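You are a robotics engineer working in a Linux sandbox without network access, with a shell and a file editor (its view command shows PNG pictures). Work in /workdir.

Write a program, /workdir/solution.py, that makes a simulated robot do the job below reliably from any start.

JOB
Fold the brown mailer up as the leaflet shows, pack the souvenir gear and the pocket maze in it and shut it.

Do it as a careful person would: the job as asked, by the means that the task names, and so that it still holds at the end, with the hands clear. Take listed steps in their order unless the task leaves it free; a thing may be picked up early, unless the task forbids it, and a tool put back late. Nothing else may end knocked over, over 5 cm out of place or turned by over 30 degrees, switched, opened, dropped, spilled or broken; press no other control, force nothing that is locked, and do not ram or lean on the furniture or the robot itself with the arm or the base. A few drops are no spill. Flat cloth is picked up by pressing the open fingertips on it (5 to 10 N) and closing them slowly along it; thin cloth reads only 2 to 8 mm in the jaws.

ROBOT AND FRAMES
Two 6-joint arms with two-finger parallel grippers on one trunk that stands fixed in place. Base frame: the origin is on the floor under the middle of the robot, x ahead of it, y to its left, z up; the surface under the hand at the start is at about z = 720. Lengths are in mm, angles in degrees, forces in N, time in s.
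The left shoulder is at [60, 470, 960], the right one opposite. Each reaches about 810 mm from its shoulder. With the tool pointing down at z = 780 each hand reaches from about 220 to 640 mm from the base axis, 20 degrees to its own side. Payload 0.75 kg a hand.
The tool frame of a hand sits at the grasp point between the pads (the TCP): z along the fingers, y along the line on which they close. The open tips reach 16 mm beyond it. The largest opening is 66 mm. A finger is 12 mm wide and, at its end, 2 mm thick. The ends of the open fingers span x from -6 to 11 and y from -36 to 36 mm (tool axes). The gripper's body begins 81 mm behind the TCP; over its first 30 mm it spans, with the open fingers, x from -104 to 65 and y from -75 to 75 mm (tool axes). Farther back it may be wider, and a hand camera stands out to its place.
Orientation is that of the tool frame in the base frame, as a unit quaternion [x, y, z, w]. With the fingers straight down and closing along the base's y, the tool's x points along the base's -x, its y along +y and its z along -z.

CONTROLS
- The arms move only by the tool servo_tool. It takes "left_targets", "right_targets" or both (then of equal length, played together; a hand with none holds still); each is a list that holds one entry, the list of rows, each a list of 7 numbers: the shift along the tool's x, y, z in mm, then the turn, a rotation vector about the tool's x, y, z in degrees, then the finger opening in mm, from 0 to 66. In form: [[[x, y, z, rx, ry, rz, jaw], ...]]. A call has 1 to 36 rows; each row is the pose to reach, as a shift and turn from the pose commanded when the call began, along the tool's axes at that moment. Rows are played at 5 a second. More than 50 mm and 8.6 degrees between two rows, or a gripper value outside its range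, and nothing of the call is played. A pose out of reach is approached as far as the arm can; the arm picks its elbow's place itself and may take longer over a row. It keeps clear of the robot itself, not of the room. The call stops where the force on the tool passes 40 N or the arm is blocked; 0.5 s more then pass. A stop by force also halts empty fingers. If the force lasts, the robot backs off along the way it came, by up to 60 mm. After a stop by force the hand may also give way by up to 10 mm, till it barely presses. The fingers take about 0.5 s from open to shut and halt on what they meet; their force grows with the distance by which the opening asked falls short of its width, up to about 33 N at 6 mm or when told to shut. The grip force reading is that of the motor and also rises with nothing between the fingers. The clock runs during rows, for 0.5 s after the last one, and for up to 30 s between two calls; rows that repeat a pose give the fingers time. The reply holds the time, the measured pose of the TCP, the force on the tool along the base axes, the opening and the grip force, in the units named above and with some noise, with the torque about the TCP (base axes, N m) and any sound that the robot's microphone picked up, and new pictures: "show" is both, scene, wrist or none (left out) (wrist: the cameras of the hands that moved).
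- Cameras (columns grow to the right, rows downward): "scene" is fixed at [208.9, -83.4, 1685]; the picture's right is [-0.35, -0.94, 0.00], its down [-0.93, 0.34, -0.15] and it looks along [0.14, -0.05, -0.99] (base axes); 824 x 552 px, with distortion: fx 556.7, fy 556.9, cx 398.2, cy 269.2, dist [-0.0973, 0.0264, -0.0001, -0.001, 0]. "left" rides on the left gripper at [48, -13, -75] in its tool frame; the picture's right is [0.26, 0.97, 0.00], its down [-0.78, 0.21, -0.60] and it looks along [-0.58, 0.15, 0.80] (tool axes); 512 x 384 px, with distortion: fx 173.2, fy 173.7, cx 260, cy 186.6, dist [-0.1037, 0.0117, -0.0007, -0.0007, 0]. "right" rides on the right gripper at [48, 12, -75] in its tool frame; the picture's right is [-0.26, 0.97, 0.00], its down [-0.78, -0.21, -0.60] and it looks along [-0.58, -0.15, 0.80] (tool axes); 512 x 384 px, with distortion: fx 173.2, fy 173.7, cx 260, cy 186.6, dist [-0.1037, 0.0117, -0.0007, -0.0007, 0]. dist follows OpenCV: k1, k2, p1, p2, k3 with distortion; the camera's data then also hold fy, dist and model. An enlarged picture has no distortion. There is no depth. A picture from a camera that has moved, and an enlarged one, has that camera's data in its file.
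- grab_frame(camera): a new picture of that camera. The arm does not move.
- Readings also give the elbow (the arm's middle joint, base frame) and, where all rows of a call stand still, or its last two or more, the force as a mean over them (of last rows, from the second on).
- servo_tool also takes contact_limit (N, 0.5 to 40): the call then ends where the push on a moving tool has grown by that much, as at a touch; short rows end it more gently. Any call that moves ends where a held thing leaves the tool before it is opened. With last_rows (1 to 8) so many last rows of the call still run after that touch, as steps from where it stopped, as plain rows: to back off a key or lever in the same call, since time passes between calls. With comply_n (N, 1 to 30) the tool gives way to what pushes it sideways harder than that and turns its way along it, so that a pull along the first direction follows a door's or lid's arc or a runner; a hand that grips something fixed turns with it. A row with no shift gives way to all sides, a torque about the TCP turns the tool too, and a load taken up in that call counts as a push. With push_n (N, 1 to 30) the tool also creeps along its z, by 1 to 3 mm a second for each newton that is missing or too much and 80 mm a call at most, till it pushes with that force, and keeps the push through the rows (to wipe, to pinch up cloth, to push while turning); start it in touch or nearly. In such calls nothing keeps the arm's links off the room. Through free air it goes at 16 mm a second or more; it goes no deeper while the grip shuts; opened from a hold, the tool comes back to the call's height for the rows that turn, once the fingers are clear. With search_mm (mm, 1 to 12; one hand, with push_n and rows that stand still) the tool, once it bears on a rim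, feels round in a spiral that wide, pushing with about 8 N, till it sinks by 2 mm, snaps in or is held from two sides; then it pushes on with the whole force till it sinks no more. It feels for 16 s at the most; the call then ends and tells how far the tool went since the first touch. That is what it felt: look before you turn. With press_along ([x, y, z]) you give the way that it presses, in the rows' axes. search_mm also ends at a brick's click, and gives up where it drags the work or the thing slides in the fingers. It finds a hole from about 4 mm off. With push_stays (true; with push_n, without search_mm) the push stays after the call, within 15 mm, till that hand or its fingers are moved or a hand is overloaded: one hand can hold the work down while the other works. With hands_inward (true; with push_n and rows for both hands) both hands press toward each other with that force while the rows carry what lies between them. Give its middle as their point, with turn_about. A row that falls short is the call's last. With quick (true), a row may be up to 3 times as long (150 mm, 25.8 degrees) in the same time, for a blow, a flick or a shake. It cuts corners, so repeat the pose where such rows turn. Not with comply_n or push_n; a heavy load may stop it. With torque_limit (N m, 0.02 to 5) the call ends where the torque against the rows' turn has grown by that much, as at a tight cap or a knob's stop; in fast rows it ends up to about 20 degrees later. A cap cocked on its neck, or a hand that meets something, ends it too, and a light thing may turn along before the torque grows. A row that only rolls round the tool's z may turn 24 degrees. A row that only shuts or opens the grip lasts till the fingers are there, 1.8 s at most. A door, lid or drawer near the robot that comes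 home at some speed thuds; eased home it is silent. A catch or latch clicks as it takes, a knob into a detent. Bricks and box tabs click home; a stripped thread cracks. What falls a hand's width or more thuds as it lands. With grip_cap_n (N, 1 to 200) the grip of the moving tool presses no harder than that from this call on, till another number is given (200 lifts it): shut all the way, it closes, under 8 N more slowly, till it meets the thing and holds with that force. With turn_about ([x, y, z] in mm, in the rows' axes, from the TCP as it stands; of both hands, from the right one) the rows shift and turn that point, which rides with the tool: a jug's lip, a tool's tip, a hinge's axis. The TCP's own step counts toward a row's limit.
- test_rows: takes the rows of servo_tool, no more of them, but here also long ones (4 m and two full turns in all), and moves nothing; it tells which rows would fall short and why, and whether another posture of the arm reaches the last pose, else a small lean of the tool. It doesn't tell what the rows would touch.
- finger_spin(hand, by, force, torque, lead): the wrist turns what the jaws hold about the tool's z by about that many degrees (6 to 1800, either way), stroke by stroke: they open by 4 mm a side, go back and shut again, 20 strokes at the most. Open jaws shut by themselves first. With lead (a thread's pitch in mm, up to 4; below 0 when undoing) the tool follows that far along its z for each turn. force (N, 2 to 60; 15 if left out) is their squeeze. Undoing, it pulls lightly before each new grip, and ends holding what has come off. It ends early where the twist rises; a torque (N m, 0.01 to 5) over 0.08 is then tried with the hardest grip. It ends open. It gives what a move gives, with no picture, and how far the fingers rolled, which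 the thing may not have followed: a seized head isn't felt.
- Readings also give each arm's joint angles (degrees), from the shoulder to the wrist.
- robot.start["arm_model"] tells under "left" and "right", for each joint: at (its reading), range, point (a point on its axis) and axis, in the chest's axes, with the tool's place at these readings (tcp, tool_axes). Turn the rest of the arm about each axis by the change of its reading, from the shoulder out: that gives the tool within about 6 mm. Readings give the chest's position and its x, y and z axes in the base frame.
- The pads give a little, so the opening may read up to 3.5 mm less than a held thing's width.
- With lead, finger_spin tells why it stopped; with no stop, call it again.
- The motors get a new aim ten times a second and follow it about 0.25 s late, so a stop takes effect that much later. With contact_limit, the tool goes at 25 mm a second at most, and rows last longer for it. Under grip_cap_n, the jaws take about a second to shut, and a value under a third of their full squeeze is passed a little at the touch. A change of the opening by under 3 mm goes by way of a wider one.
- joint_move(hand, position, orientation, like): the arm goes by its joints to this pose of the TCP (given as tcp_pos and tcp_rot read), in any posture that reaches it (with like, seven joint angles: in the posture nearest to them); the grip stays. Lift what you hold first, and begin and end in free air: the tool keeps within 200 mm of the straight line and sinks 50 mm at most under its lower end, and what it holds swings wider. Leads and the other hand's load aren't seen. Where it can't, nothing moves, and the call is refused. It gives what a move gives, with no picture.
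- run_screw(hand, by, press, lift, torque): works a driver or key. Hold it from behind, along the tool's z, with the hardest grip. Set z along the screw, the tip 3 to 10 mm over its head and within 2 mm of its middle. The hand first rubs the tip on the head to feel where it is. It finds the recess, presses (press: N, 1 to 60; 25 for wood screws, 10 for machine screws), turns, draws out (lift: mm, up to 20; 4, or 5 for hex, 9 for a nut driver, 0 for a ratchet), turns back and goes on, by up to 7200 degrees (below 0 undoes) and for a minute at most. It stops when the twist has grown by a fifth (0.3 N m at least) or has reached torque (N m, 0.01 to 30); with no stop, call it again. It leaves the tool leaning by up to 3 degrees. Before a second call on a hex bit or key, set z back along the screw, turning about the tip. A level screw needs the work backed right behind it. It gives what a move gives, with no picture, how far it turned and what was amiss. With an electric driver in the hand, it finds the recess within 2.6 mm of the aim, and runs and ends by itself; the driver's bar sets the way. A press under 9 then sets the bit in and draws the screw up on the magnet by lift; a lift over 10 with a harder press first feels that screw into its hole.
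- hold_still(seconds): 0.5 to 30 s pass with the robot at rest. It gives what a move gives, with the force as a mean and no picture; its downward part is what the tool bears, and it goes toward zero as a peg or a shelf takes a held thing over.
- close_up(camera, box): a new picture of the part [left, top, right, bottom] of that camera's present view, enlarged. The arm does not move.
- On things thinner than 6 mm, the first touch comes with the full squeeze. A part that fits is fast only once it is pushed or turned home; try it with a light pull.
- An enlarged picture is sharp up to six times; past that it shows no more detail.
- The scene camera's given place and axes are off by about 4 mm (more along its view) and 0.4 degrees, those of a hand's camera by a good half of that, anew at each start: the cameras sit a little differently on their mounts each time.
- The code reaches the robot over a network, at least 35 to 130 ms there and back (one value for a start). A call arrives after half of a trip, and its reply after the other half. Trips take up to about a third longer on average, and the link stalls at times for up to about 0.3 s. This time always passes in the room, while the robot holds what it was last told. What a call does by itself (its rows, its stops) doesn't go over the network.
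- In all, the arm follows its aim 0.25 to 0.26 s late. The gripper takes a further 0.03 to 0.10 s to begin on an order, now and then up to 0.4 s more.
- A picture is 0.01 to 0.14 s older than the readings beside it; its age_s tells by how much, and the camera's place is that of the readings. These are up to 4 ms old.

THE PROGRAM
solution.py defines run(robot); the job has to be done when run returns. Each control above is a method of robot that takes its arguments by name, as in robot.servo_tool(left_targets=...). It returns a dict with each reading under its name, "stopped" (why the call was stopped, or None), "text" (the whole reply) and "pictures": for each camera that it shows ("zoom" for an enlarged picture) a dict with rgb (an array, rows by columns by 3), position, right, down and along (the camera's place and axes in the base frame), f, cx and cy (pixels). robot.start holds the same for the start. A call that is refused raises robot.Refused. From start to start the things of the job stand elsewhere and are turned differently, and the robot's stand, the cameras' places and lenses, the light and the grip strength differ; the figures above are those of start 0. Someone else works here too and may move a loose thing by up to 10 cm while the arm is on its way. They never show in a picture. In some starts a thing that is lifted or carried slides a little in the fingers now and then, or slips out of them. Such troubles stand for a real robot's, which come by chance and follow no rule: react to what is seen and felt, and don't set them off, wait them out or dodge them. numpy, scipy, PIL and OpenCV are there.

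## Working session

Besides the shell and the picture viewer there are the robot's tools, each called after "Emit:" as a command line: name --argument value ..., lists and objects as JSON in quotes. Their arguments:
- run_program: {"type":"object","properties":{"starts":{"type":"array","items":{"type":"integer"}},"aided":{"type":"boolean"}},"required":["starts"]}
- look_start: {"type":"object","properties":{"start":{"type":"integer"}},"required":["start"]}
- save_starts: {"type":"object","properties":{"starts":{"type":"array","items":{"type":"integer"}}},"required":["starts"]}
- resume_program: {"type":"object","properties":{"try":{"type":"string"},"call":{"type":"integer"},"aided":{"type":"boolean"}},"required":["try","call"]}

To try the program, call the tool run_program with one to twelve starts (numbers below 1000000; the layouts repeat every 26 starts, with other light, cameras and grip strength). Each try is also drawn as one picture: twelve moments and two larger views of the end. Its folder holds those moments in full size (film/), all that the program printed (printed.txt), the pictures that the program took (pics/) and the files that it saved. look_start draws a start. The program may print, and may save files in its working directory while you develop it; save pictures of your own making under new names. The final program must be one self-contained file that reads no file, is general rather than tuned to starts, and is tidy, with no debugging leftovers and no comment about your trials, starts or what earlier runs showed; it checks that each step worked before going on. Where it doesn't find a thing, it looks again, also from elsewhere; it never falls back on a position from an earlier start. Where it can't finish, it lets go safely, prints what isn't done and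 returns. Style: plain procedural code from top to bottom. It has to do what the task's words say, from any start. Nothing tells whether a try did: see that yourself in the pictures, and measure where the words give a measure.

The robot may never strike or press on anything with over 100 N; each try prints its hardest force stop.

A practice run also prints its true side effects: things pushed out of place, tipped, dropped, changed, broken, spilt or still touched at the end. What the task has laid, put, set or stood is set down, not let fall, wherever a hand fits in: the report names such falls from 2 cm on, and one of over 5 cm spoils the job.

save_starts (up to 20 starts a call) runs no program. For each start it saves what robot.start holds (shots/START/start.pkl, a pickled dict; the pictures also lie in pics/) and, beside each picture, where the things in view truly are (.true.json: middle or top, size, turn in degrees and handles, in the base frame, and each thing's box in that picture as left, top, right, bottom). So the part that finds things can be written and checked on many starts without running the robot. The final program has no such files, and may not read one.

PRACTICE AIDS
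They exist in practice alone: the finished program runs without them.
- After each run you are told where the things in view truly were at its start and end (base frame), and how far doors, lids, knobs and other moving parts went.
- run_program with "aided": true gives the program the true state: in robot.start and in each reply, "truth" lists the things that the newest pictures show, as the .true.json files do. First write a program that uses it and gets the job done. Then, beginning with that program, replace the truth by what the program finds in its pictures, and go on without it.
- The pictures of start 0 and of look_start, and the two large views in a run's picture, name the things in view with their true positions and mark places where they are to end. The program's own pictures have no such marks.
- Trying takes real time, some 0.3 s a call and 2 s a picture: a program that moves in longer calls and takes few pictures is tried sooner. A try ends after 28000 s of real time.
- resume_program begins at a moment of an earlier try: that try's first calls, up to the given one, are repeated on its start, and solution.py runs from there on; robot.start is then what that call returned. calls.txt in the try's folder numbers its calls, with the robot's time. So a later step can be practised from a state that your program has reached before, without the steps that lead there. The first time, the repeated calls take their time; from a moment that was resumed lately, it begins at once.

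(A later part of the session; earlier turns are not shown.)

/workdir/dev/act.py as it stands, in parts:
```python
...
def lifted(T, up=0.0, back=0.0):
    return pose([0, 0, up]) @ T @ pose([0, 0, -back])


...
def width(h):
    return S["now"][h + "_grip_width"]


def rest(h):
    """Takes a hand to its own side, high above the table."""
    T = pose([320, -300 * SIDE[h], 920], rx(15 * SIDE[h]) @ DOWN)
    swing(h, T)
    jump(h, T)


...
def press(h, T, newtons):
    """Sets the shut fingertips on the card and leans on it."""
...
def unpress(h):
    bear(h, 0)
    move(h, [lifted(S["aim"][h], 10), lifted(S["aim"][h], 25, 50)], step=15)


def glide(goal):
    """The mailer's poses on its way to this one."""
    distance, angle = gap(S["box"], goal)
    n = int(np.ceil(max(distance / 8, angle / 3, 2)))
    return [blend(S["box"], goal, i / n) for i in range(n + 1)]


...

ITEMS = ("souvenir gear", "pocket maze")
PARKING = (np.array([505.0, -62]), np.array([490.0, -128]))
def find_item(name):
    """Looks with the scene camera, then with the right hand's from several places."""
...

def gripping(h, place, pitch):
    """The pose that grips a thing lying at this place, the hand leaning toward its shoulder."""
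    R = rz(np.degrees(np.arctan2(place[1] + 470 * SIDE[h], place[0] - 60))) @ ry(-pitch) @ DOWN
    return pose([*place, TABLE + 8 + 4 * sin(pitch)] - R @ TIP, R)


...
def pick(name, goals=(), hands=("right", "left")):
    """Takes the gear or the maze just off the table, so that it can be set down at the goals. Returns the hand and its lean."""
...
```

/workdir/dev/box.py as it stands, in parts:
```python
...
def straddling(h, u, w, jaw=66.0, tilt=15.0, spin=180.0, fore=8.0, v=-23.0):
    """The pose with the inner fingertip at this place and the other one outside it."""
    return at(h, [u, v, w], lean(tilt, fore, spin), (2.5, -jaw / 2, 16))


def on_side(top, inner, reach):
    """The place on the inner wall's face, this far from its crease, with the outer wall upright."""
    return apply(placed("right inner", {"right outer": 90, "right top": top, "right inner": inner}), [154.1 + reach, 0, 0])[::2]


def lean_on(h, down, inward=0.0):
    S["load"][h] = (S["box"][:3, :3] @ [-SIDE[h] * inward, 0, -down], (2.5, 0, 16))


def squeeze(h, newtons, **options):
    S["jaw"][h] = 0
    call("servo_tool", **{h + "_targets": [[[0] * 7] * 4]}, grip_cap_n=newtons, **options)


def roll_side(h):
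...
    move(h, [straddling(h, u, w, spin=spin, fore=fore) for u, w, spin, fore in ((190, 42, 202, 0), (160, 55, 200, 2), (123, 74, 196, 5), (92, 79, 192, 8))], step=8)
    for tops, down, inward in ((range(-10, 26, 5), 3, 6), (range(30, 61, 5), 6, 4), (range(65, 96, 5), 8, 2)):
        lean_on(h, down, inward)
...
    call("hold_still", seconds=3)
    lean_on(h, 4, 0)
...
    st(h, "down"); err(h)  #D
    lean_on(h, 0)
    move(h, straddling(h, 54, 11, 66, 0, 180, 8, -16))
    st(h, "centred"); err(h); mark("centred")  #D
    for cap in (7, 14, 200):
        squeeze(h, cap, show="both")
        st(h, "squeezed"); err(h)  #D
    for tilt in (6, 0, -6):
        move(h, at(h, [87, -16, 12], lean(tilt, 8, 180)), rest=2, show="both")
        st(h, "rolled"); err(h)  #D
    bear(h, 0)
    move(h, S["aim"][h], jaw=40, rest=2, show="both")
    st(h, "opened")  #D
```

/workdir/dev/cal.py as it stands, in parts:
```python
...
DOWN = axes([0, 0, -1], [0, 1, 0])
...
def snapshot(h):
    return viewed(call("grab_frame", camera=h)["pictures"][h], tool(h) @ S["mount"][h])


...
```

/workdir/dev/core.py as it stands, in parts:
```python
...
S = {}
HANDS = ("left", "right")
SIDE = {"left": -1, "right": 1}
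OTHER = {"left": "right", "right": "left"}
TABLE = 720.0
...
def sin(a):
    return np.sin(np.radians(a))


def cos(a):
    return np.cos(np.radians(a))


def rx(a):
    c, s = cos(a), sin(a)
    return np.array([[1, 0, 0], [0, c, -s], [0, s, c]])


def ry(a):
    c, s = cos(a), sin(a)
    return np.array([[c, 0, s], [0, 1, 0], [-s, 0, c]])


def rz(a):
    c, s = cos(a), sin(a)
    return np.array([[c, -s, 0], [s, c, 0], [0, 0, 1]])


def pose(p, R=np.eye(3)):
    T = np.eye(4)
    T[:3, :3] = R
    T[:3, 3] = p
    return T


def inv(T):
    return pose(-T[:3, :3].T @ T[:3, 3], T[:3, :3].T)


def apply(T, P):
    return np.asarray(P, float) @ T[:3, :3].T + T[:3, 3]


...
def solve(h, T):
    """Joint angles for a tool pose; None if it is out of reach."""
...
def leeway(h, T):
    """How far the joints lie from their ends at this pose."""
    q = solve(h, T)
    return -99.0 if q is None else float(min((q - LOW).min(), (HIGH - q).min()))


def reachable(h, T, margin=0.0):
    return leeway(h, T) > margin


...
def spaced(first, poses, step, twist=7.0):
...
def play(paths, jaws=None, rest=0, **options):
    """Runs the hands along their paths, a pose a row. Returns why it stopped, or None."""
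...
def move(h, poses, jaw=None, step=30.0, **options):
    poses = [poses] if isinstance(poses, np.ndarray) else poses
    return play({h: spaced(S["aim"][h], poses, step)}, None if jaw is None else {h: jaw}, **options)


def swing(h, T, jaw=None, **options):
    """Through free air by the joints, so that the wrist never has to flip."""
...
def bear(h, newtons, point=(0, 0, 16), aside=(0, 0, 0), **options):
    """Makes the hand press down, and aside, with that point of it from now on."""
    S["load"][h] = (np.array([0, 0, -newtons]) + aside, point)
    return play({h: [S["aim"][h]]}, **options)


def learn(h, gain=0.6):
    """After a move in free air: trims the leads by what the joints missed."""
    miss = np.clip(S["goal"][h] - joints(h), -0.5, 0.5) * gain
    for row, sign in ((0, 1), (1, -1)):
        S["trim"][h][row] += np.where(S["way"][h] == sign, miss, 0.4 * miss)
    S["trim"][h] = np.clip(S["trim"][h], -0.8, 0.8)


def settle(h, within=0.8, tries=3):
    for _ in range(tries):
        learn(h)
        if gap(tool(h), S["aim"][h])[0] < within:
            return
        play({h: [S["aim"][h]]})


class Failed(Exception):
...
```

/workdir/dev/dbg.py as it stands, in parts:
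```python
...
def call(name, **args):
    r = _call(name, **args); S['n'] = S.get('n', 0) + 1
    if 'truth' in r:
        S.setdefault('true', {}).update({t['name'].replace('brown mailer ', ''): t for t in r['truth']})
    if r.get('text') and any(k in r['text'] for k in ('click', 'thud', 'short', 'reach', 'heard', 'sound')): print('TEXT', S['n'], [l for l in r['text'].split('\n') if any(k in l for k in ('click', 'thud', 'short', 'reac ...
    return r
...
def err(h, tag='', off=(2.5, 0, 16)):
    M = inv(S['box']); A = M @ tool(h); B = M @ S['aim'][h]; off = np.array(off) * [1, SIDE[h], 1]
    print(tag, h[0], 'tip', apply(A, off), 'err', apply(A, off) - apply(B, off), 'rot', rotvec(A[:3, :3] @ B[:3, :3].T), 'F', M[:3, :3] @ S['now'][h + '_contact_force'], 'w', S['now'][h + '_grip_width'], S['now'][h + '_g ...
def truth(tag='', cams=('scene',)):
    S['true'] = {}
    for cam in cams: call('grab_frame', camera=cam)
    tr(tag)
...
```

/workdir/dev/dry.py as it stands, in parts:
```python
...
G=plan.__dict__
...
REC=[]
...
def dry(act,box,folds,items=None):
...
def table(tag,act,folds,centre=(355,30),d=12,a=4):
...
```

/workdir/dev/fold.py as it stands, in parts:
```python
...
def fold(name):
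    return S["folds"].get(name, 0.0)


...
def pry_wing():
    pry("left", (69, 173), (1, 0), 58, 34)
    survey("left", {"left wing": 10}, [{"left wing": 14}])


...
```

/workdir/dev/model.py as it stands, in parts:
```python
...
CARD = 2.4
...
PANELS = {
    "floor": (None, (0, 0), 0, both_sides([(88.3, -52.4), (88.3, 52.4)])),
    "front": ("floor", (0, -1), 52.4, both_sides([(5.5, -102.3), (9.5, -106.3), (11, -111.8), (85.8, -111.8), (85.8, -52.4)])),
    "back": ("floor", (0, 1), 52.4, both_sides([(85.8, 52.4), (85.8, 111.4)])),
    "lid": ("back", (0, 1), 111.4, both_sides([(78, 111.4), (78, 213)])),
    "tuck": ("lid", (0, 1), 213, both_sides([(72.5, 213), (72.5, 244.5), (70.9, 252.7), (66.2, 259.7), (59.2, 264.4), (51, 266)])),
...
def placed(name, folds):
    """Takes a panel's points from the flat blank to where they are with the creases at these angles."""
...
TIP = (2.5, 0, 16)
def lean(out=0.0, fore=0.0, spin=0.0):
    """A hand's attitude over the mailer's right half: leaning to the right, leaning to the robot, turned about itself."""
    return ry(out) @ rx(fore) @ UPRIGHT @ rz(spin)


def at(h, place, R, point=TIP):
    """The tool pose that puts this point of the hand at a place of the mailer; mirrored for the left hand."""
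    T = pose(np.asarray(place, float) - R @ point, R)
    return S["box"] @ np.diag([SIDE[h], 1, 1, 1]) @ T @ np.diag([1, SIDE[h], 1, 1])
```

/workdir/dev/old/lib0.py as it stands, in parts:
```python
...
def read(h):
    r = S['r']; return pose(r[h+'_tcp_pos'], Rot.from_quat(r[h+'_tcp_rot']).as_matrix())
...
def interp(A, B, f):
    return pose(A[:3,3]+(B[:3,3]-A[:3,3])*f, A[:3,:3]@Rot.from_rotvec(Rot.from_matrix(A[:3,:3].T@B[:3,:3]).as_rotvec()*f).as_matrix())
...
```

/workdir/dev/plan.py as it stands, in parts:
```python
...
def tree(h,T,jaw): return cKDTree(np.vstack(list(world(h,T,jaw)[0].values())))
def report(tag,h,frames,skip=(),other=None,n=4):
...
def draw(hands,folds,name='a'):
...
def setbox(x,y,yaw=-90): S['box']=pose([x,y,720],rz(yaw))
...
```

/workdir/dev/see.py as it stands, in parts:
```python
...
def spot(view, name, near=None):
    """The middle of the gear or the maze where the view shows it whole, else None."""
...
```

```bash
cd /workdir/dev
python3 - <<'E'
s=open('box.py').read()
a=s.index("def lean_on")
s=s[:a]+'''def lean_on(h, down, inward=0.0):
    S["load"][h] = (S["box"][:3, :3] @ [-SIDE[h] * inward, 0, -down], TIP)


def grip(h, jaw, newtons=200):
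    """Moves the fingers alone."""
    S["jaw"][h] = jaw
    call("servo_tool", **{h + "_targets": [[[0] * 6 + [jaw]] * 5]}, grip_cap_n=newtons)


def roll_side(h):
    """Rolls the flap over the ears, squeezes it low down so that the tabs slide to their slots, and rocks them in."""
    def clamp(tilt):
        return at(h, [86, -16, 11], lean(tilt, 8, 180))

    swing(h, lifted(straddling(h, 190, 42, spin=202, fore=0), 50), jaw=66)
    move(h, [straddling(h, u, w, spin=spin, fore=fore)
             for u, w, spin, fore in ((190, 42, 202, 0), (160, 55, 200, 2), (123, 74, 196, 5), (92, 79, 192, 8))], step=8)
    for tops, down, inward in ((range(-10, 26, 5), 3, 6), (range(30, 61, 5), 6, 4), (range(65, 91, 5), 8, 2)):
        lean_on(h, down, inward)
        play({h: [straddling(h, *on_side(top, 32, 13), spin=190) for top in tops]})
    call("hold_still", seconds=2)
    lean_on(h, 4)
    play({h: [straddling(h, *on_side(90, 36 + 22 * f, 13 + 39 * f), 66, 15 - 12 * f, 190 - 10 * f, 8, -23 + 7 * f) for f in np.linspace(0, 1, 14)]})
    lean_on(h, 0)
    move(h, clamp(0))
    truth("down", (h,)); err(h)  #D
    grip(h, 0, 7)
    grip(h, 0, 16)
    truth("squeezed", (h,)); err(h)  #D
    lean_on(h, 6)
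    for _ in range(2):
        move(h, [clamp(6), clamp(-7)], rest=1)
        truth("rocked", (h,)); err(h)  #D
    lean_on(h, 0)
    move(h, clamp(-2))
    grip(h, 44)
    move(h, [lifted(clamp(10), 10), lifted(clamp(18), 85)])


def seat_side(h):
    press(h, at(h, [83, -25, 63], lean(15, 8, 225)), 20)
    truth("pressed", (h,)); err(h)  #D
    unpress(h)


def closed_side(h):
    return {f"{h} outer": 90, f"{h} top": 85, f"{h} inner": 95, f"{h} front ear": 90, f"{h} back ear": 90}


# ---------------------------------------------------------------- packing and shutting

def pack(name, u):
    h, pitch = pick(name)
    ...


def hold_wall(h):
    """Leans on the top of a side wall with both open fingertips."""
    T = at(h, [85, -22, 62], lean(32, 0, -90), (7, 0, 16))
    swing(h, lifted(T, 25, 50), jaw=46)
    move(h, lifted(T, 9))
    learn(h)
    move(h, T, step=3)
    bear(h, 22, TIP)


def on_lid(part, folds):
    return placed(part, {**S["folds"], **folds})


def fold_tuck(h):
    """Takes the tuck flap by its side and turns it over like a key."""
    def key(angle, u=52):
        F = on_lid("tuck", {"tuck": angle})
        return at(h, apply(F, [u, 241, CARD / 2]), F[:3, :3] @ rx(-90) @ lean(72, 0, -90))

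    first = fold("tuck")
    swing(h, lifted(key(first), 0, 110), jaw=50)
    move(h, key(first), step=20)
    learn(h)
    grip(h, 0)
    truth("gripped", (h, "scene")); err(h)  #D
    play({h: [key(a) for a in np.arange(first, 126, 5)]})
    truth("turned", (h, "scene")); err(h)  #D
    call("hold_still", seconds=3)
    play({h: [key(a) for a in range(120, 69, -7)]})
    grip(h, 24)
    move(h, lifted(S["aim"][h], 0, 100))


def fold_wing(h):
    """Leads a wing round with the front finger and squeezes it toward the lid, far enough for it to spring back to square."""
    def fork(angle, jaw=66.0, reach=38, give=0.0):
        F = on_lid("lid", {})
        place = apply(F, [77 + reach * cos(angle), 170, CARD / 2 + reach * sin(angle) + give])
        return at(h, place, F[:3, :3] @ rx(-90) @ lean(68, 0, -90), (2.5, jaw / 2, 16))

    first = fold(f"{h} wing")
    swing(h, lifted(fork(first - 40), 0, 80), jaw=66)
    move(h, fork(first - 40), step=20)
    learn(h)
    for angles in (np.arange(first - 30, 45, 6), range(48, 90, 6), range(90, 131, 5)):
        play({h: [fork(a, give=12 * max(cos(a), 0) * min(max(a, 0) / 20, 1)) for a in angles]})
        truth("led", (h, "scene")); err(h)  #D
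    move(h, fork(148, 23, 36), jaw=23, step=5)
    truth("squeezed", (h, "scene")); err(h)  #D
    call("hold_still", seconds=5)
    move(h, fork(120, 66, 42), jaw=66, step=5)
    move(h, lifted(S["aim"][h], 0, 100), step=12)
'''
open('box.py','w').write(s)
E
cat > p11.py <<'E'
from dry import *
g=lambda n:G[n]
setbox(360,30,-90)
BOX={**g('closed_side')('left'),**g('closed_side')('right'),'front':87,'back':86,'lid':2,'left wing':15}
S['folds']=dict(BOX)
def holder(h,tilt=32,fore=0,spin=-90,v=-22): return at(h, [85, v, 62], lean(tilt, fore, spin), (7, 0, 16))
for a in ((32,0,-90),(40,0,-90),(32,6,-90),(25,8,-90),(32,0,90)):
    report('hold l '+str(a),'left',[(lifted,46,BOX) for lifted in (holder('left',*a),g('lifted')(holder('left',*a),25,50))],skip=('outer','top','inner','ear'),n=3)
    report('hold r '+str(a),'right',[(holder('right',*a),46,{**BOX,'right wing':85,'left wing':85,'tuck':t,'lid':l}) for l,t in ((0,70),(20,70),(40,70),(50,70),(50,110),(60,110),(75,100),(92,90))],skip=('outer','top','inner','ear'),n=3)
o=tree('left',holder('left'),46)
def key(angle,spin,tilt):
    F=g('on_lid')('tuck',{'tuck':angle}); return at('right',apply(F,[52,241,1.2]),F[:3,:3]@rx(-90)@lean(tilt,0,spin))
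for spin in (-90,90):
  for tilt in (72,62):
    report(f'key {spin} {tilt}','right',[(key(a,spin,tilt),3,{**BOX,'tuck':a}) for a in range(0,126,10)]+[(g('lifted')(key(0,spin,tilt),0,110),50,BOX),(g('lifted')(key(70,spin,tilt),0,100),24,{**BOX,'tuck':70})],skip=('tuck',),other=o)
    print([solve('right',key(a,spin,tilt)).round() for a in (0,60,125)])
for h in HANDS:
    o=tree(OTHER[h],holder(OTHER[h]),46)
    def fork(angle, jaw=66.0, reach=38, give=0.0):
        F = g('on_lid')("lid", {})
        place = apply(F, [77 + reach * cos(angle), 170, CARD / 2 + reach * sin(angle) + give])
        return at(h, place, F[:3, :3] @ rx(-90) @ lean(68, 0, -90), (2.5, jaw / 2, 16))
    print(apply(inv(S['box']),apply(fork(90),[[2.5,33,16],[2.5,-33,16]])))
    report('wing '+h,h,[(fork(a),66,{**BOX,'tuck':70,f'{h} wing':max(a,0)}) for a in range(-40,131,10)]+[(fork(148,23,36),23,{**BOX,'tuck':70,f'{h} wing':150})]+[(g('lifted')(fork(-40),0,80),66,BOX)],skip=(f'{h} wing',),other=o)
E
python3 p11.py | cut -c1-200
```

```text
hold l (32, 0, -90) rail-left wing 6; tip-front 7; q5 30; | q3 [116. 118.] q4 [58. 45.] q5min 28.0 q6 [-98. -86.]
hold r (32, 0, -90) finger-right wing 0; tip-right wing 0; tip-lid 0; | q3 [105. 105.] q4 [50. 50.] q5min 28.0 q6 [-84. -84.]
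hold l (40, 0, -90) tip-front 7; rail-left wing 7; finger-left wing 33; | q3 [119. 123.] q4 [79. 64.] q5min 31.0 q6 [-122. -108.]
hold r (40, 0, -90) finger-right wing 0; tip-right wing 0; tip-lid 2; | q3 [110. 110.] q4 [74. 74.] q5min 28.0 q6 [-110. -110.]
hold l (32, 6, -90) tip-front 6; rail-left wing 13; q5 18; | q3 [119. 123.] q4 [65. 46.] q5min 20.0 q6 [-103.  -85.]
hold r (32, 6, -90) finger-right wing 0; tip-lid 0; tip-right wing 0; | q3 [109. 109.] q4 [51. 51.] q5min 19.0 q6 [-83. -83.]
hold l (25, 8, -90) tip-front 5; q5 16; rail-left wing 17; | q3 [117. 119.] q4 [35. 24.] q5min 18.0 q6 [-72. -61.]
hold r (25, 8, -90) finger-right wing 0; tip-lid 0; tip-right wing 0; | q3 [105. 105.] q4 [22. 22.] q5min 22.0 q6 [-54. -54.]
hold l (32, 0, 90) rail-left wing 6; tip-front 7; q5 29; | q3 [118. 120.] q4 [61. 47.] q5min 28.0 q6 [77. 90.]
hold r (32, 0, 90) tip-right wing 2; finger-right wing 6; tip-lid 6; | q3 [107. 107.] q4 [53. 53.] q5min 27.0 q6 [92. 92.]
key -90 72 q6 -8; finger-right wing 4; finger-lid 12; q4 16; | q3 [ 99. 135.] q4 [ 98. 135.] q5min 48.0 q6 [-127.  126.]
[array([  34.,   33.,   99.,   98.,   54., -127.]), array([ 41.,  31., 116., 138.,  54., 142.]), array([ 41.,  49., 111., 147.,  83.,  69.])]
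key -90 62 q6 -8; q4 -1; finger-right wing 15; finger-lid 16; | q3 [ 95. 141.] q4 [ 83. 154.] q5min 35.0 q6 [-112.  119.]
[array([  35.,   30.,   95.,   83.,   47., -112.]), array([ 46.,  27., 119., 152.,  44., 135.]), array([ 46.,  52., 111., 161.,  89.,  66.])]
key 90 72 finger-right wing 4; finger-lid 12; q4 17; tip-lid 21; | q3 [ 99. 135.] q4 [ 99. 134.] q5min 49.0 q6 [ 52. -54.]
[array([34., 34., 99., 99., 54., 52.]), array([ 41.,  32., 115., 137.,  55., -38.]), array([  41.,   49.,  110.,  146.,   82., -110.])]
key 90 62 q4 0; finger-right wing 15; finger-lid 16; tip-lid 19; | q3 [ 96. 140.] q4 [ 84. 153.] q5min 35.0 q6 [ 67. -61.]
[array([35., 31., 96., 84., 47., 67.]), array([ 45.,  28., 118., 151.,  44., -45.]), array([  45.,   52.,  111.,  160.,   89., -114.])]
[[-77.   86.5 117.6]
 [-77.   20.6 119.9]]
wing left tip-lid 3; finger-tuck 13; q6 24; rail-left wing 49; | q3 [ 98. 102.] q4 [87. 80.] q5min 56.0 q6 [-133. -132.]
[[ 77.   20.6 119.9]
 [ 77.   86.5 117.6]]
wing right tip-lid 3; finger-tuck 13; q6 28; q2 48; | q3 [91. 99.] q4 [91. 84.] q5min 51.0 q6 [-129. -129.]
```

```bash
cd /workdir; grep -h -A2 "stopped" runs/0[2-5]*/printed.txt | cut -c1-230 | head -50
```

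```text
stopped: stopped in row 1 (right hand): the held thing left the tool; the commanded pose is now the measured one
True
pried TRUTH [347.0, 33.0, 722.0] -90.0 0 bw=43.3 liw=7.4 lwt=-1.4 riw=11.9
--
stopped: stopped in row 10 (right hand): the held thing left the tool; the commanded pose is now the measured one
210 j42.3 g0.6 F[ 5.4 -3.2  0.2] TRUTH [367.0, 30.0, 721.0] -89.0 0 bw=73.7 fw=89.3 lbe=79.3 lfe=80.5 llw=15.0 rbe=89.2 rfe=89.4 riw=99.9 row=89.3 rwt=17.2
 r tip [70.2 -9.1 44.4] err [0. 0. 0.] rot [0. 0. 0.] F [ 5.4 -3.2  0.2] w 42.3 0.6
stopped: stopped in row 6 (right hand): the held thing left the tool; the commanded pose is now the measured one
230 j34.8 g0.6 F[-4.1  2.8  1. ] TRUTH [371.0, 34.0, 721.0] -87.0 0 bw=73.5 fw=88.7 lbe=79.3 lfe=80.5 llw=15.0 rbe=89.0 rfe=89.3 riw=108.5 row=88.6 rwt=15.0
 r tip [69.2 -1.4 45.5] err [0. 0. 0.] rot [0. 0. 0.] F [-4.1  2.8  1. ] w 34.8 0.6
stopped: stopped in row 4 (right hand): the held thing left the tool; the commanded pose is now the measured one
246 j23.4 g0.3 F[ 1.2 -1.6  0.6] TRUTH [372.0, 34.0, 721.0] -87.0 0 bw=73.6 fw=88.7 lbe=79.3 lfe=80.5 llw=15.0 rbe=89.5 rfe=89.5 riw=124.2 row=90.0 rwt=16.9
 r tip [73.5 -1.6 43.3] err [0. 0. 0.] rot [0. 0. 0.] F [ 1.2 -1.6  0.6] w 23.4 0.3
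--
stopped: stopped in row 2 (right hand): the arm was blocked; the commanded pose is now the measured one
pressed TRUTH [371.0, 31.0, 723.0] -89.0 1 bw=74.9 fw=88.3 lbe=79.3 lfe=80.5 llw=15.0 rbe=81.7 rfe=85.4 riw=98.1 row=53.7 rwt=17.3
 r tip [78.9 -8.4 64.9] err [-4.1  1.6  1.9] rot [ 0.4  0.5 -0.3] F [-1.1  0.4 17.1] w 0.0 16.5
```

```bash
cd /workdir/dev; python3 - <<'E'
s=open('act.py').read()
a=s.index("def gripping"); 
s=s[:a]+'''def gripping(h, place, pitch, turned=False):
    """The pose that grips a thing lying at this place, the hand leaning toward its shoulder; turned, it faces as for packing."""
    R = rz(np.degrees(np.arctan2(place[1] + 470 * SIDE[h], place[0] - 60))) @ ry(-pitch) @ DOWN
    if turned:
        R = S["box"][:3, :3] @ lean(0, pitch, 180)
    return pose([*place, TABLE + 8 + 4 * sin(pitch)] - R @ TIP, R)


def easiest(places):
    """The hand and the lean that reach all these places with the most ease."""
    ease, h, pitch = max((min(16, *(leeway(h, lifted(gripping(h, place, pitch), up)) for place in places for up in (0, 25)))
                          - pitch / 20 - (h == "left"), h, pitch) for h in HANDS for pitch in range(0, 49, 2))
    if ease < 0:
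        raise Failed("a thing lies out of reach")
    return h, pitch


def holds(h):
    return 45 < width(h) < 61


def pick(h, name, pitch, turned=False):
    """Takes the gear or the maze just off the table. False if it lay elsewhere or was not gripped."""
    place = S["items"][name]
    swing(h, lifted(gripping(h, place, pitch, turned), 15, 70), jaw=66, rest=1)
    learn(h)
    middle = spot(snapshot(h), name, place)
    print("pick", name, h, pitch, place, middle, S.get("true", {}).get(name, {}).get("centre"))  #D
    if middle is None:
        rest(h)
        find_item(name)
        return False
    S["items"][name] = middle
    T = gripping(h, middle, pitch, turned)
    if np.linalg.norm(middle - place) > 12 or not reachable(h, lifted(T, 22), 3) or not reachable(h, T, 3):
        return False
    move(h, lifted(T, 12, 10), step=15)
    settle(h)
    if not move(h, T, step=6, contact_limit=18):
        grip(h, 0)
        st(h, "gripped")  #D
        if holds(h) and not move(h, lifted(T, 18), step=8) and holds(h):
            return True
    let_go(h)
    return False


def let_go(h):
    grip(h, 66)
    move(h, [lifted(S["aim"][h], 12, 10), lifted(S["aim"][h], 15, 70)], rest=1)


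def carry(name, way):
    """Carries the gear or the maze low over the table along these places and sets it down at the last."""
    for _ in range(8):
        if np.linalg.norm(S["items"][name] - way[-1]) < 12:
            return
        h, pitch = easiest([S["items"][name], *way])
        if not pick(h, name, pitch):
            continue
        if not move(h, [lifted(gripping(h, place, pitch), 18) for place in way], step=20) and holds(h):
            move(h, lifted(gripping(h, way[-1], pitch), -1), step=6)
            S["items"][name] = way[-1]
        let_go(h)
        middle = spot(snapshot(h), name, way[-1])
        print("carried", name, middle)  #D
        if h == "left" or middle is None:
            rest(h)
        if middle is None:
            find_item(name)
        else:
            S["items"][name] = middle
    raise Failed(f"the {name} could not be moved")


def room_beside(place, boxes):
    """How far a place lies from the flat blank at any of these poses."""
    return min(-cv2.pointPolygonTest(np.float32(panel[3]), apply(inv(box), [*place, TABLE])[:2].tolist(), True)
               for box in boxes for panel in PANELS.values())


def parked(name):
    return min(np.linalg.norm(S["items"][name] - place) for place in PARKING) < 12


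def park(boxes):
    """Sets the gear and the maze down behind the right side, at places that the blank at these poses leaves free."""
    for _ in ITEMS:
        moves = [(np.linalg.norm(S["items"][name] - place), name, place) for name, other in (ITEMS, ITEMS[::-1]) for place in PARKING
                 if not parked(name) and np.linalg.norm(S["items"][other] - place) > 60 and room_beside(place, boxes) > 32]
        if moves:
            _, name, place = min(moves, key=lambda m: m[0])
            carry(name, [place])
'''
s=s.replace('''def rest(h):''','''def grip(h, jaw, newtons=200):
    """Moves the fingers alone."""
    S["jaw"][h] = jaw
    call("servo_tool", **{h + "_targets": [[[0] * 6 + [jaw]] * 5]}, grip_cap_n=newtons)


def rest(h):''')
open('act.py','w').write(s)

s=open('box.py').read()
a=s.index("def grip("); b=s.index("def roll_side")
s=s[:a]+s[b:]
s=s.replace('''def pack(name, u):
    h, pitch = pick(name)
    ...
''','''PACK_PLACE = pose([330, 35, TABLE], rz(-90))


def slide_box(h, goal):
    """Moves the box by the front wall that the hand holds."""
    bear(h, 4)
    path = [box @ inv(S["box"]) @ S["aim"][h] for box in glide(goal)]
    play({h: path[1:]})
    S["box"] = goal


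def pack(name, u, v, out):
    h, pitch = "right", 15
    beside = apply(S["box"], [160, -15, 0])[:2]
    around = [apply(S["box"], [175, 110, 0])[:2]] * int(apply(inv(S["box"]), [*S["items"][name], TABLE])[1] > 110)
    carry(name, [*around, beside])
    if not pick(h, name, pitch, True):
        return
    T = at(h, [u, v, CARD + 8 + 4 * sin(pitch)], lean(out, pitch, 180))
    for place in ([lifted(S["aim"][h], 56), lifted(T, 72)], lifted(T, 12)):
        if move(h, place, step=20) or not holds(h):
            return
        learn(h)
    move(h, T, step=4)
    st(h, "down"); err(h)  #D
    grip(h, width(h) + 8)
    move(h, lifted(T, 110, 20), step=15)
    truth("packed", (h, "scene")); print(S["seen"])  #D
''')
s=s.replace('''lean(32, 0, -90), (7, 0, 16))''','''lean(28, 4, 90))''').replace("[85, -22, 62]","[87, -20, 62.6]")
s=s.replace("lean(72, 0, -90))","lean(75, 0, 90))")
s+='''

def tent(h, slope, jaw, r=65.0, off=0.0):
    """The upright hand astride the tuck's crease, its rear fingertip on the lid, which slopes up by this angle."""
    F = on_lid("lid", {"lid": 180 - fold("back") - slope})
    return at(h, apply(F, [30, 111.4 + r, -off]), lean(20, 0, -90), (6, -jaw / 2, 16))


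def shut_lid(h):
    first = 180 - fold("back") - fold("lid")
    swing(h, lifted(tent(h, first, 66, 75, 12), 75), jaw=66)
    move(h, tent(h, first, 66, 75, 12), step=15)
    learn(h)
    truth("astride", (h, "scene")); err(h)  #D
    for slopes in (np.arange(first, 70, -3), range(69, 55, -3), range(54, 39, -2)):
        play({h: [tent(h, a, 66, np.interp(a, [40, 90], [65, 75])) for a in slopes]})
        truth("lowered", (h, "scene")); err(h)  #D
    jaws = np.linspace(62, 34, 8)
    play({h: [tent(h, 40, jaw) for jaw in jaws]}, {h: jaws}, rest=1)
    truth("bent", (h, "scene")); err(h)  #D
    play({h: [tent(h, a, 34) for a in range(38, 19, -2)]})
    truth("in", (h, "scene")); err(h)  #D
    play({h: [tent(h, 20, jaw) for jaw in (42, 50, 58, 66)]}, {h: (42, 50, 58, 66)})
    play({h: [tent(h, a, 66) for a in range(18, -3, -2)]})
    bear(h, 5)
    truth("shut", (h, "scene")); err(h)  #D
    call("hold_still", seconds=8)
    unpress(h)
'''
open('box.py','w').write(s)
s=open('dbg.py').read()
s=s.replace("""    S['true'] = {}
def st(""","""    S['seen'] = {k: d[k].get('centre') for k in ('souvenir gear', 'pocket maze') if k in d}
    S['true'] = {}
def st(""")
open('dbg.py','w').write(s)
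E
cat > p11.py <<'E'
from dry import *
import dry as DR
g=lambda n:G[n]
G.update(truth=nop,snapshot=nop,spot=lambda v,n,p:p,holds=lambda h:True)
BOX={**g('closed_side')('left'),**g('closed_side')('right'),'front':87,'back':86,'lid':2,'left wing':15}
def holder(h): return at(h, [87, -20, 62.6], lean(28, 4, 90))
def go(tag,act,folds,skip=(),other=None,items=None,b=(330,35,-90),jaw=None):
    r=dry(act,pose([b[0],b[1],720],rz(b[2])),folds,items)
    if 'fail' in r: print(tag,r); return
    for h in HANDS:
        fr=[]; last=None
        for hh,T,j in REC:
            if hh==h:
                for X in ([T] if last is None else spaced(last,[T],15)): fr.append((X,j if jaw is None else jaw,folds))
                last=T
        if fr: report(tag+' '+h,h,fr,skip=skip,other=other,n=5)
IT={'souvenir gear':np.array([505.,-62]),'pocket maze':np.array([490.,-128])}
go('pack1',lambda:g('pack')('pocket maze',-33,13,5),BOX,items=dict(IT),jaw=58)
go('pack2',lambda:g('pack')('souvenir gear',27,-5,0),BOX,items=dict(IT),jaw=58)
print(g('easiest')([IT['souvenir gear'],np.array([315.,-125])]))
setbox(330,35)
go('hold',lambda:g('hold_wall')('left'),BOX,skip=('outer','top','inner','ear'))
ol=tree('left',holder('left'),46); orr=tree('right',holder('right'),46)
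go('tuck',lambda:g('fold_tuck')('right'),BOX,skip=('tuck',),other=ol)
go('wing',lambda:g('fold_wing')('right'),{**BOX,'tuck':70},skip=('right wing',),other=ol)
go('wing',lambda:g('fold_wing')('left'),{**BOX,'tuck':70,'right wing':88},skip=('left wing',),other=orr)
W={**BOX,'right wing':88,'left wing':88}
S['folds']=dict(W); h='left'
report('holder','right',[(holder('right'),46,{**W,'tuck':t,'lid':l}) for l,t in ((0,70),(20,70),(30,70),(40,70),(50,70),(54,110),(60,110),(75,100),(94,90))],skip=('outer','top','inner','ear'))
for a,j,t in ((90,66,70),(70,66,70),(55,66,70),(40,66,70),(40,34,115),(30,34,115),(20,34,115),(20,66,100),(10,66,95),(0,66,88)):
    report(f'tent {a} {j}',h,[(g('tent')(h,a,j,np.interp(a,[40,90],[65,75])),j,{**W,'tuck':t,'lid':180-86-a})],other=orr)
draw([(h,g('tent')(h,40,34),34),('right',holder('right'),46)],{**W,'tuck':115,'lid':54})
E
python3 p11.py | cut -c1-210
```

```text
pack1 right d405-platform -5; d405-lid 0; d405-right wing 0; d405-tuck 0; finger-right wing 0; | q3 [71. 49.] q4 [  0. -13.] q5min 32.0 q6 [  -0. -109.]
pack2 right d405-platform -5; rail-right wing 0; finger-right inner 1; finger-right top 1; finger-right wing 2; | q3 [69. 69.] q4 [ -0. -15.] q5min 18.0 q6 [   0. -108.]
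('right', 16)
hold left tip-front 8; rail-left wing 12; q5 17; finger-left wing 21; finger-lid 38; | q3 [125. 123.] q4 [38. 55.] q5min 20.0 q6 [104.  87.]
tuck right finger-right wing 0; finger-lid 9; q4 17; tip-lid 30; tip-right wing 30; | q3 [118. 137.] q4 [ 97. 134.] q5min 52.0 q6 [ 44. -57.]
wing right tip-lid 3; rail-right wing 10; finger-tuck 13; q6 22; tip-tuck 38; | q3 [106. 117.] q4 [88. 96.] q5min 50.0 q6 [-133. -139.]
wing left tip-lid 3; rail-left wing 12; finger-tuck 13; q6 18; tip-tuck 38; | q3 [112. 123.] q4 [81. 89.] q5min 56.0 q6 [-138. -142.]
holder tip-right wing 3; tip-lid 4; tip-tuck 8; finger-lid 8; | q3 [110. 110.] q4 [40. 40.] q5min 21.0 q6 [109. 109.]
tent 90 66 tip-lid 0; finger-tuck 3; finger-left wing 22; q5 59; | q3 [93. 93.] q4 [18. 18.] q5min 47.0 q6 [-52. -52.]
tent 70 66 tip-lid 0; finger-tuck 3; finger-left wing 24; q5 54; | q3 [98. 98.] q4 [18. 18.] q5min 44.0 q6 [-50. -50.]
tent 55 66 tip-lid 0; tip-tuck 0; finger-left wing 28; q5 49; | q3 [101. 101.] q4 [18. 18.] q5min 41.0 q6 [-50. -50.]
tent 40 66 tip-lid 0; tip-tuck 0; finger-left wing 32; tip-front 41; | q3 [103. 103.] q4 [19. 19.] q5min 38.0 q6 [-50. -50.]
tent 40 34 tip-lid 0; tip-tuck 0; finger-left wing 26; q5 47; | q3 [101. 101.] q4 [19. 19.] q5min 39.0 q6 [-51. -51.]
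tent 30 34 tip-lid 0; tip-tuck 0; finger-left wing 27; tip-front 37; | q3 [102. 102.] q4 [20. 20.] q5min 37.0 q6 [-51. -51.]
tent 20 34 tip-lid 0; tip-tuck 0; tip-front 26; finger-left wing 29; | q3 [103. 103.] q4 [20. 20.] q5min 35.0 q6 [-52. -52.]
tent 20 66 tip-lid 0; tip-front 26; tip-tuck 27; finger-left wing 34; | q3 [106. 106.] q4 [20. 20.] q5min 34.0 q6 [-50. -50.]
tent 10 66 tip-lid 0; tip-front 20; tip-tuck 28; finger-left wing 34; | q3 [106. 106.] q4 [21. 21.] q5min 32.0 q6 [-51. -51.]
tent 0 66 tip-lid 0; tip-front 18; tip-tuck 28; q5 34; | q3 [107. 107.] q4 [22. 22.] q5min 30.0 q6 [-52. -52.]
```

View /workdir/pics/a.png

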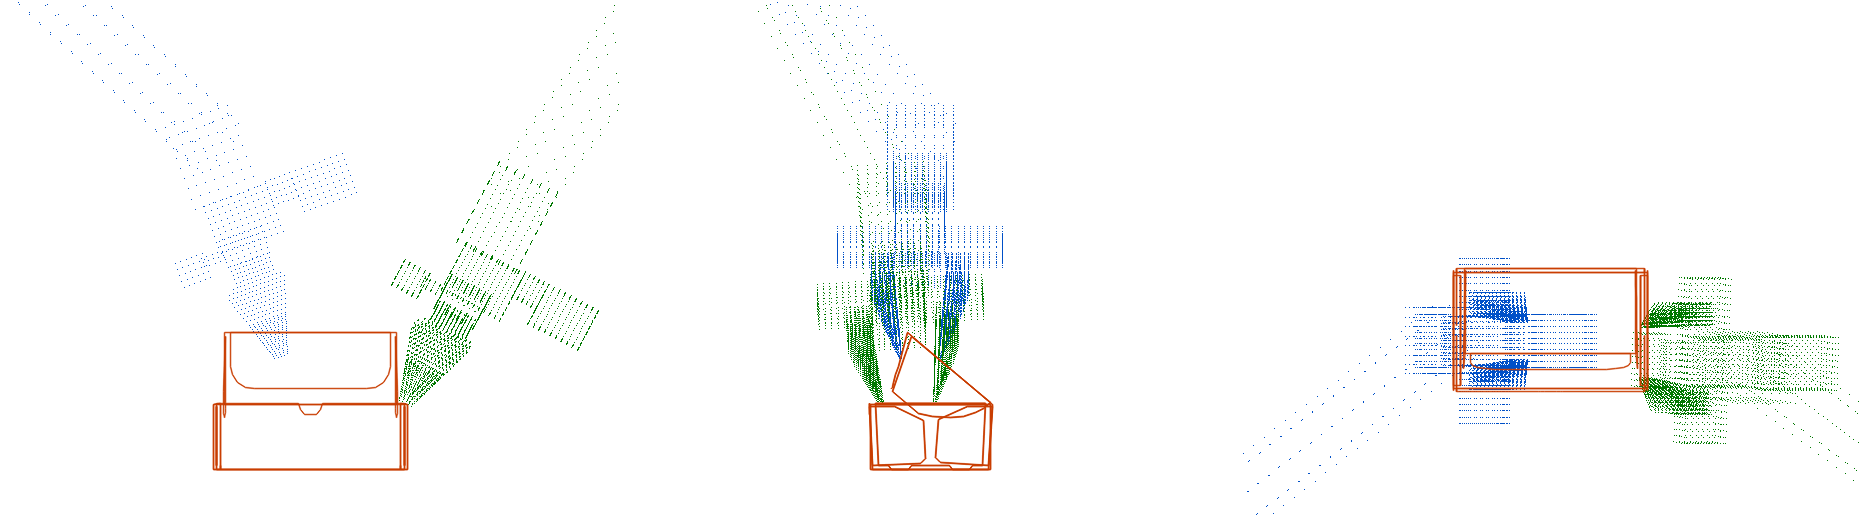

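```bash
cd /workdir; ls; ls dev; wc -l dev/*.py
```

```text
dev
pics
runs
shots
solution.py
start0
act.py
act2.py
box.py
cal.pkl
cal.py
cal1.py
core.py
dbg.py
dry.py
fold.py
main.py
mk.sh
model.py
old
p10.py
p11.py
p6.py
p7.py
p8.py
p9.py
plan.py
pr.sh
r1.py
r2.py
see.py
show.py
t10.py
t11.py
t12.py
u.py
  246 dev/act.py
   94 dev/act2.py
  209 dev/box.py
  103 dev/cal.py
   32 dev/cal1.py
  305 dev/core.py
   36 dev/dbg.py
   39 dev/dry.py
  175 dev/fold.py
   30 dev/main.py
   63 dev/model.py
    8 dev/p10.py
   32 dev/p11.py
   13 dev/p6.py
   17 dev/p7.py
   11 dev/p8.py
    9 dev/p9.py
   83 dev/plan.py
   24 dev/r1.py
   15 dev/r2.py
  194 dev/see.py
   10 dev/show.py
   10 dev/t10.py
   14 dev/t11.py
   14 dev/t12.py
   39 dev/u.py
 1825 total
```

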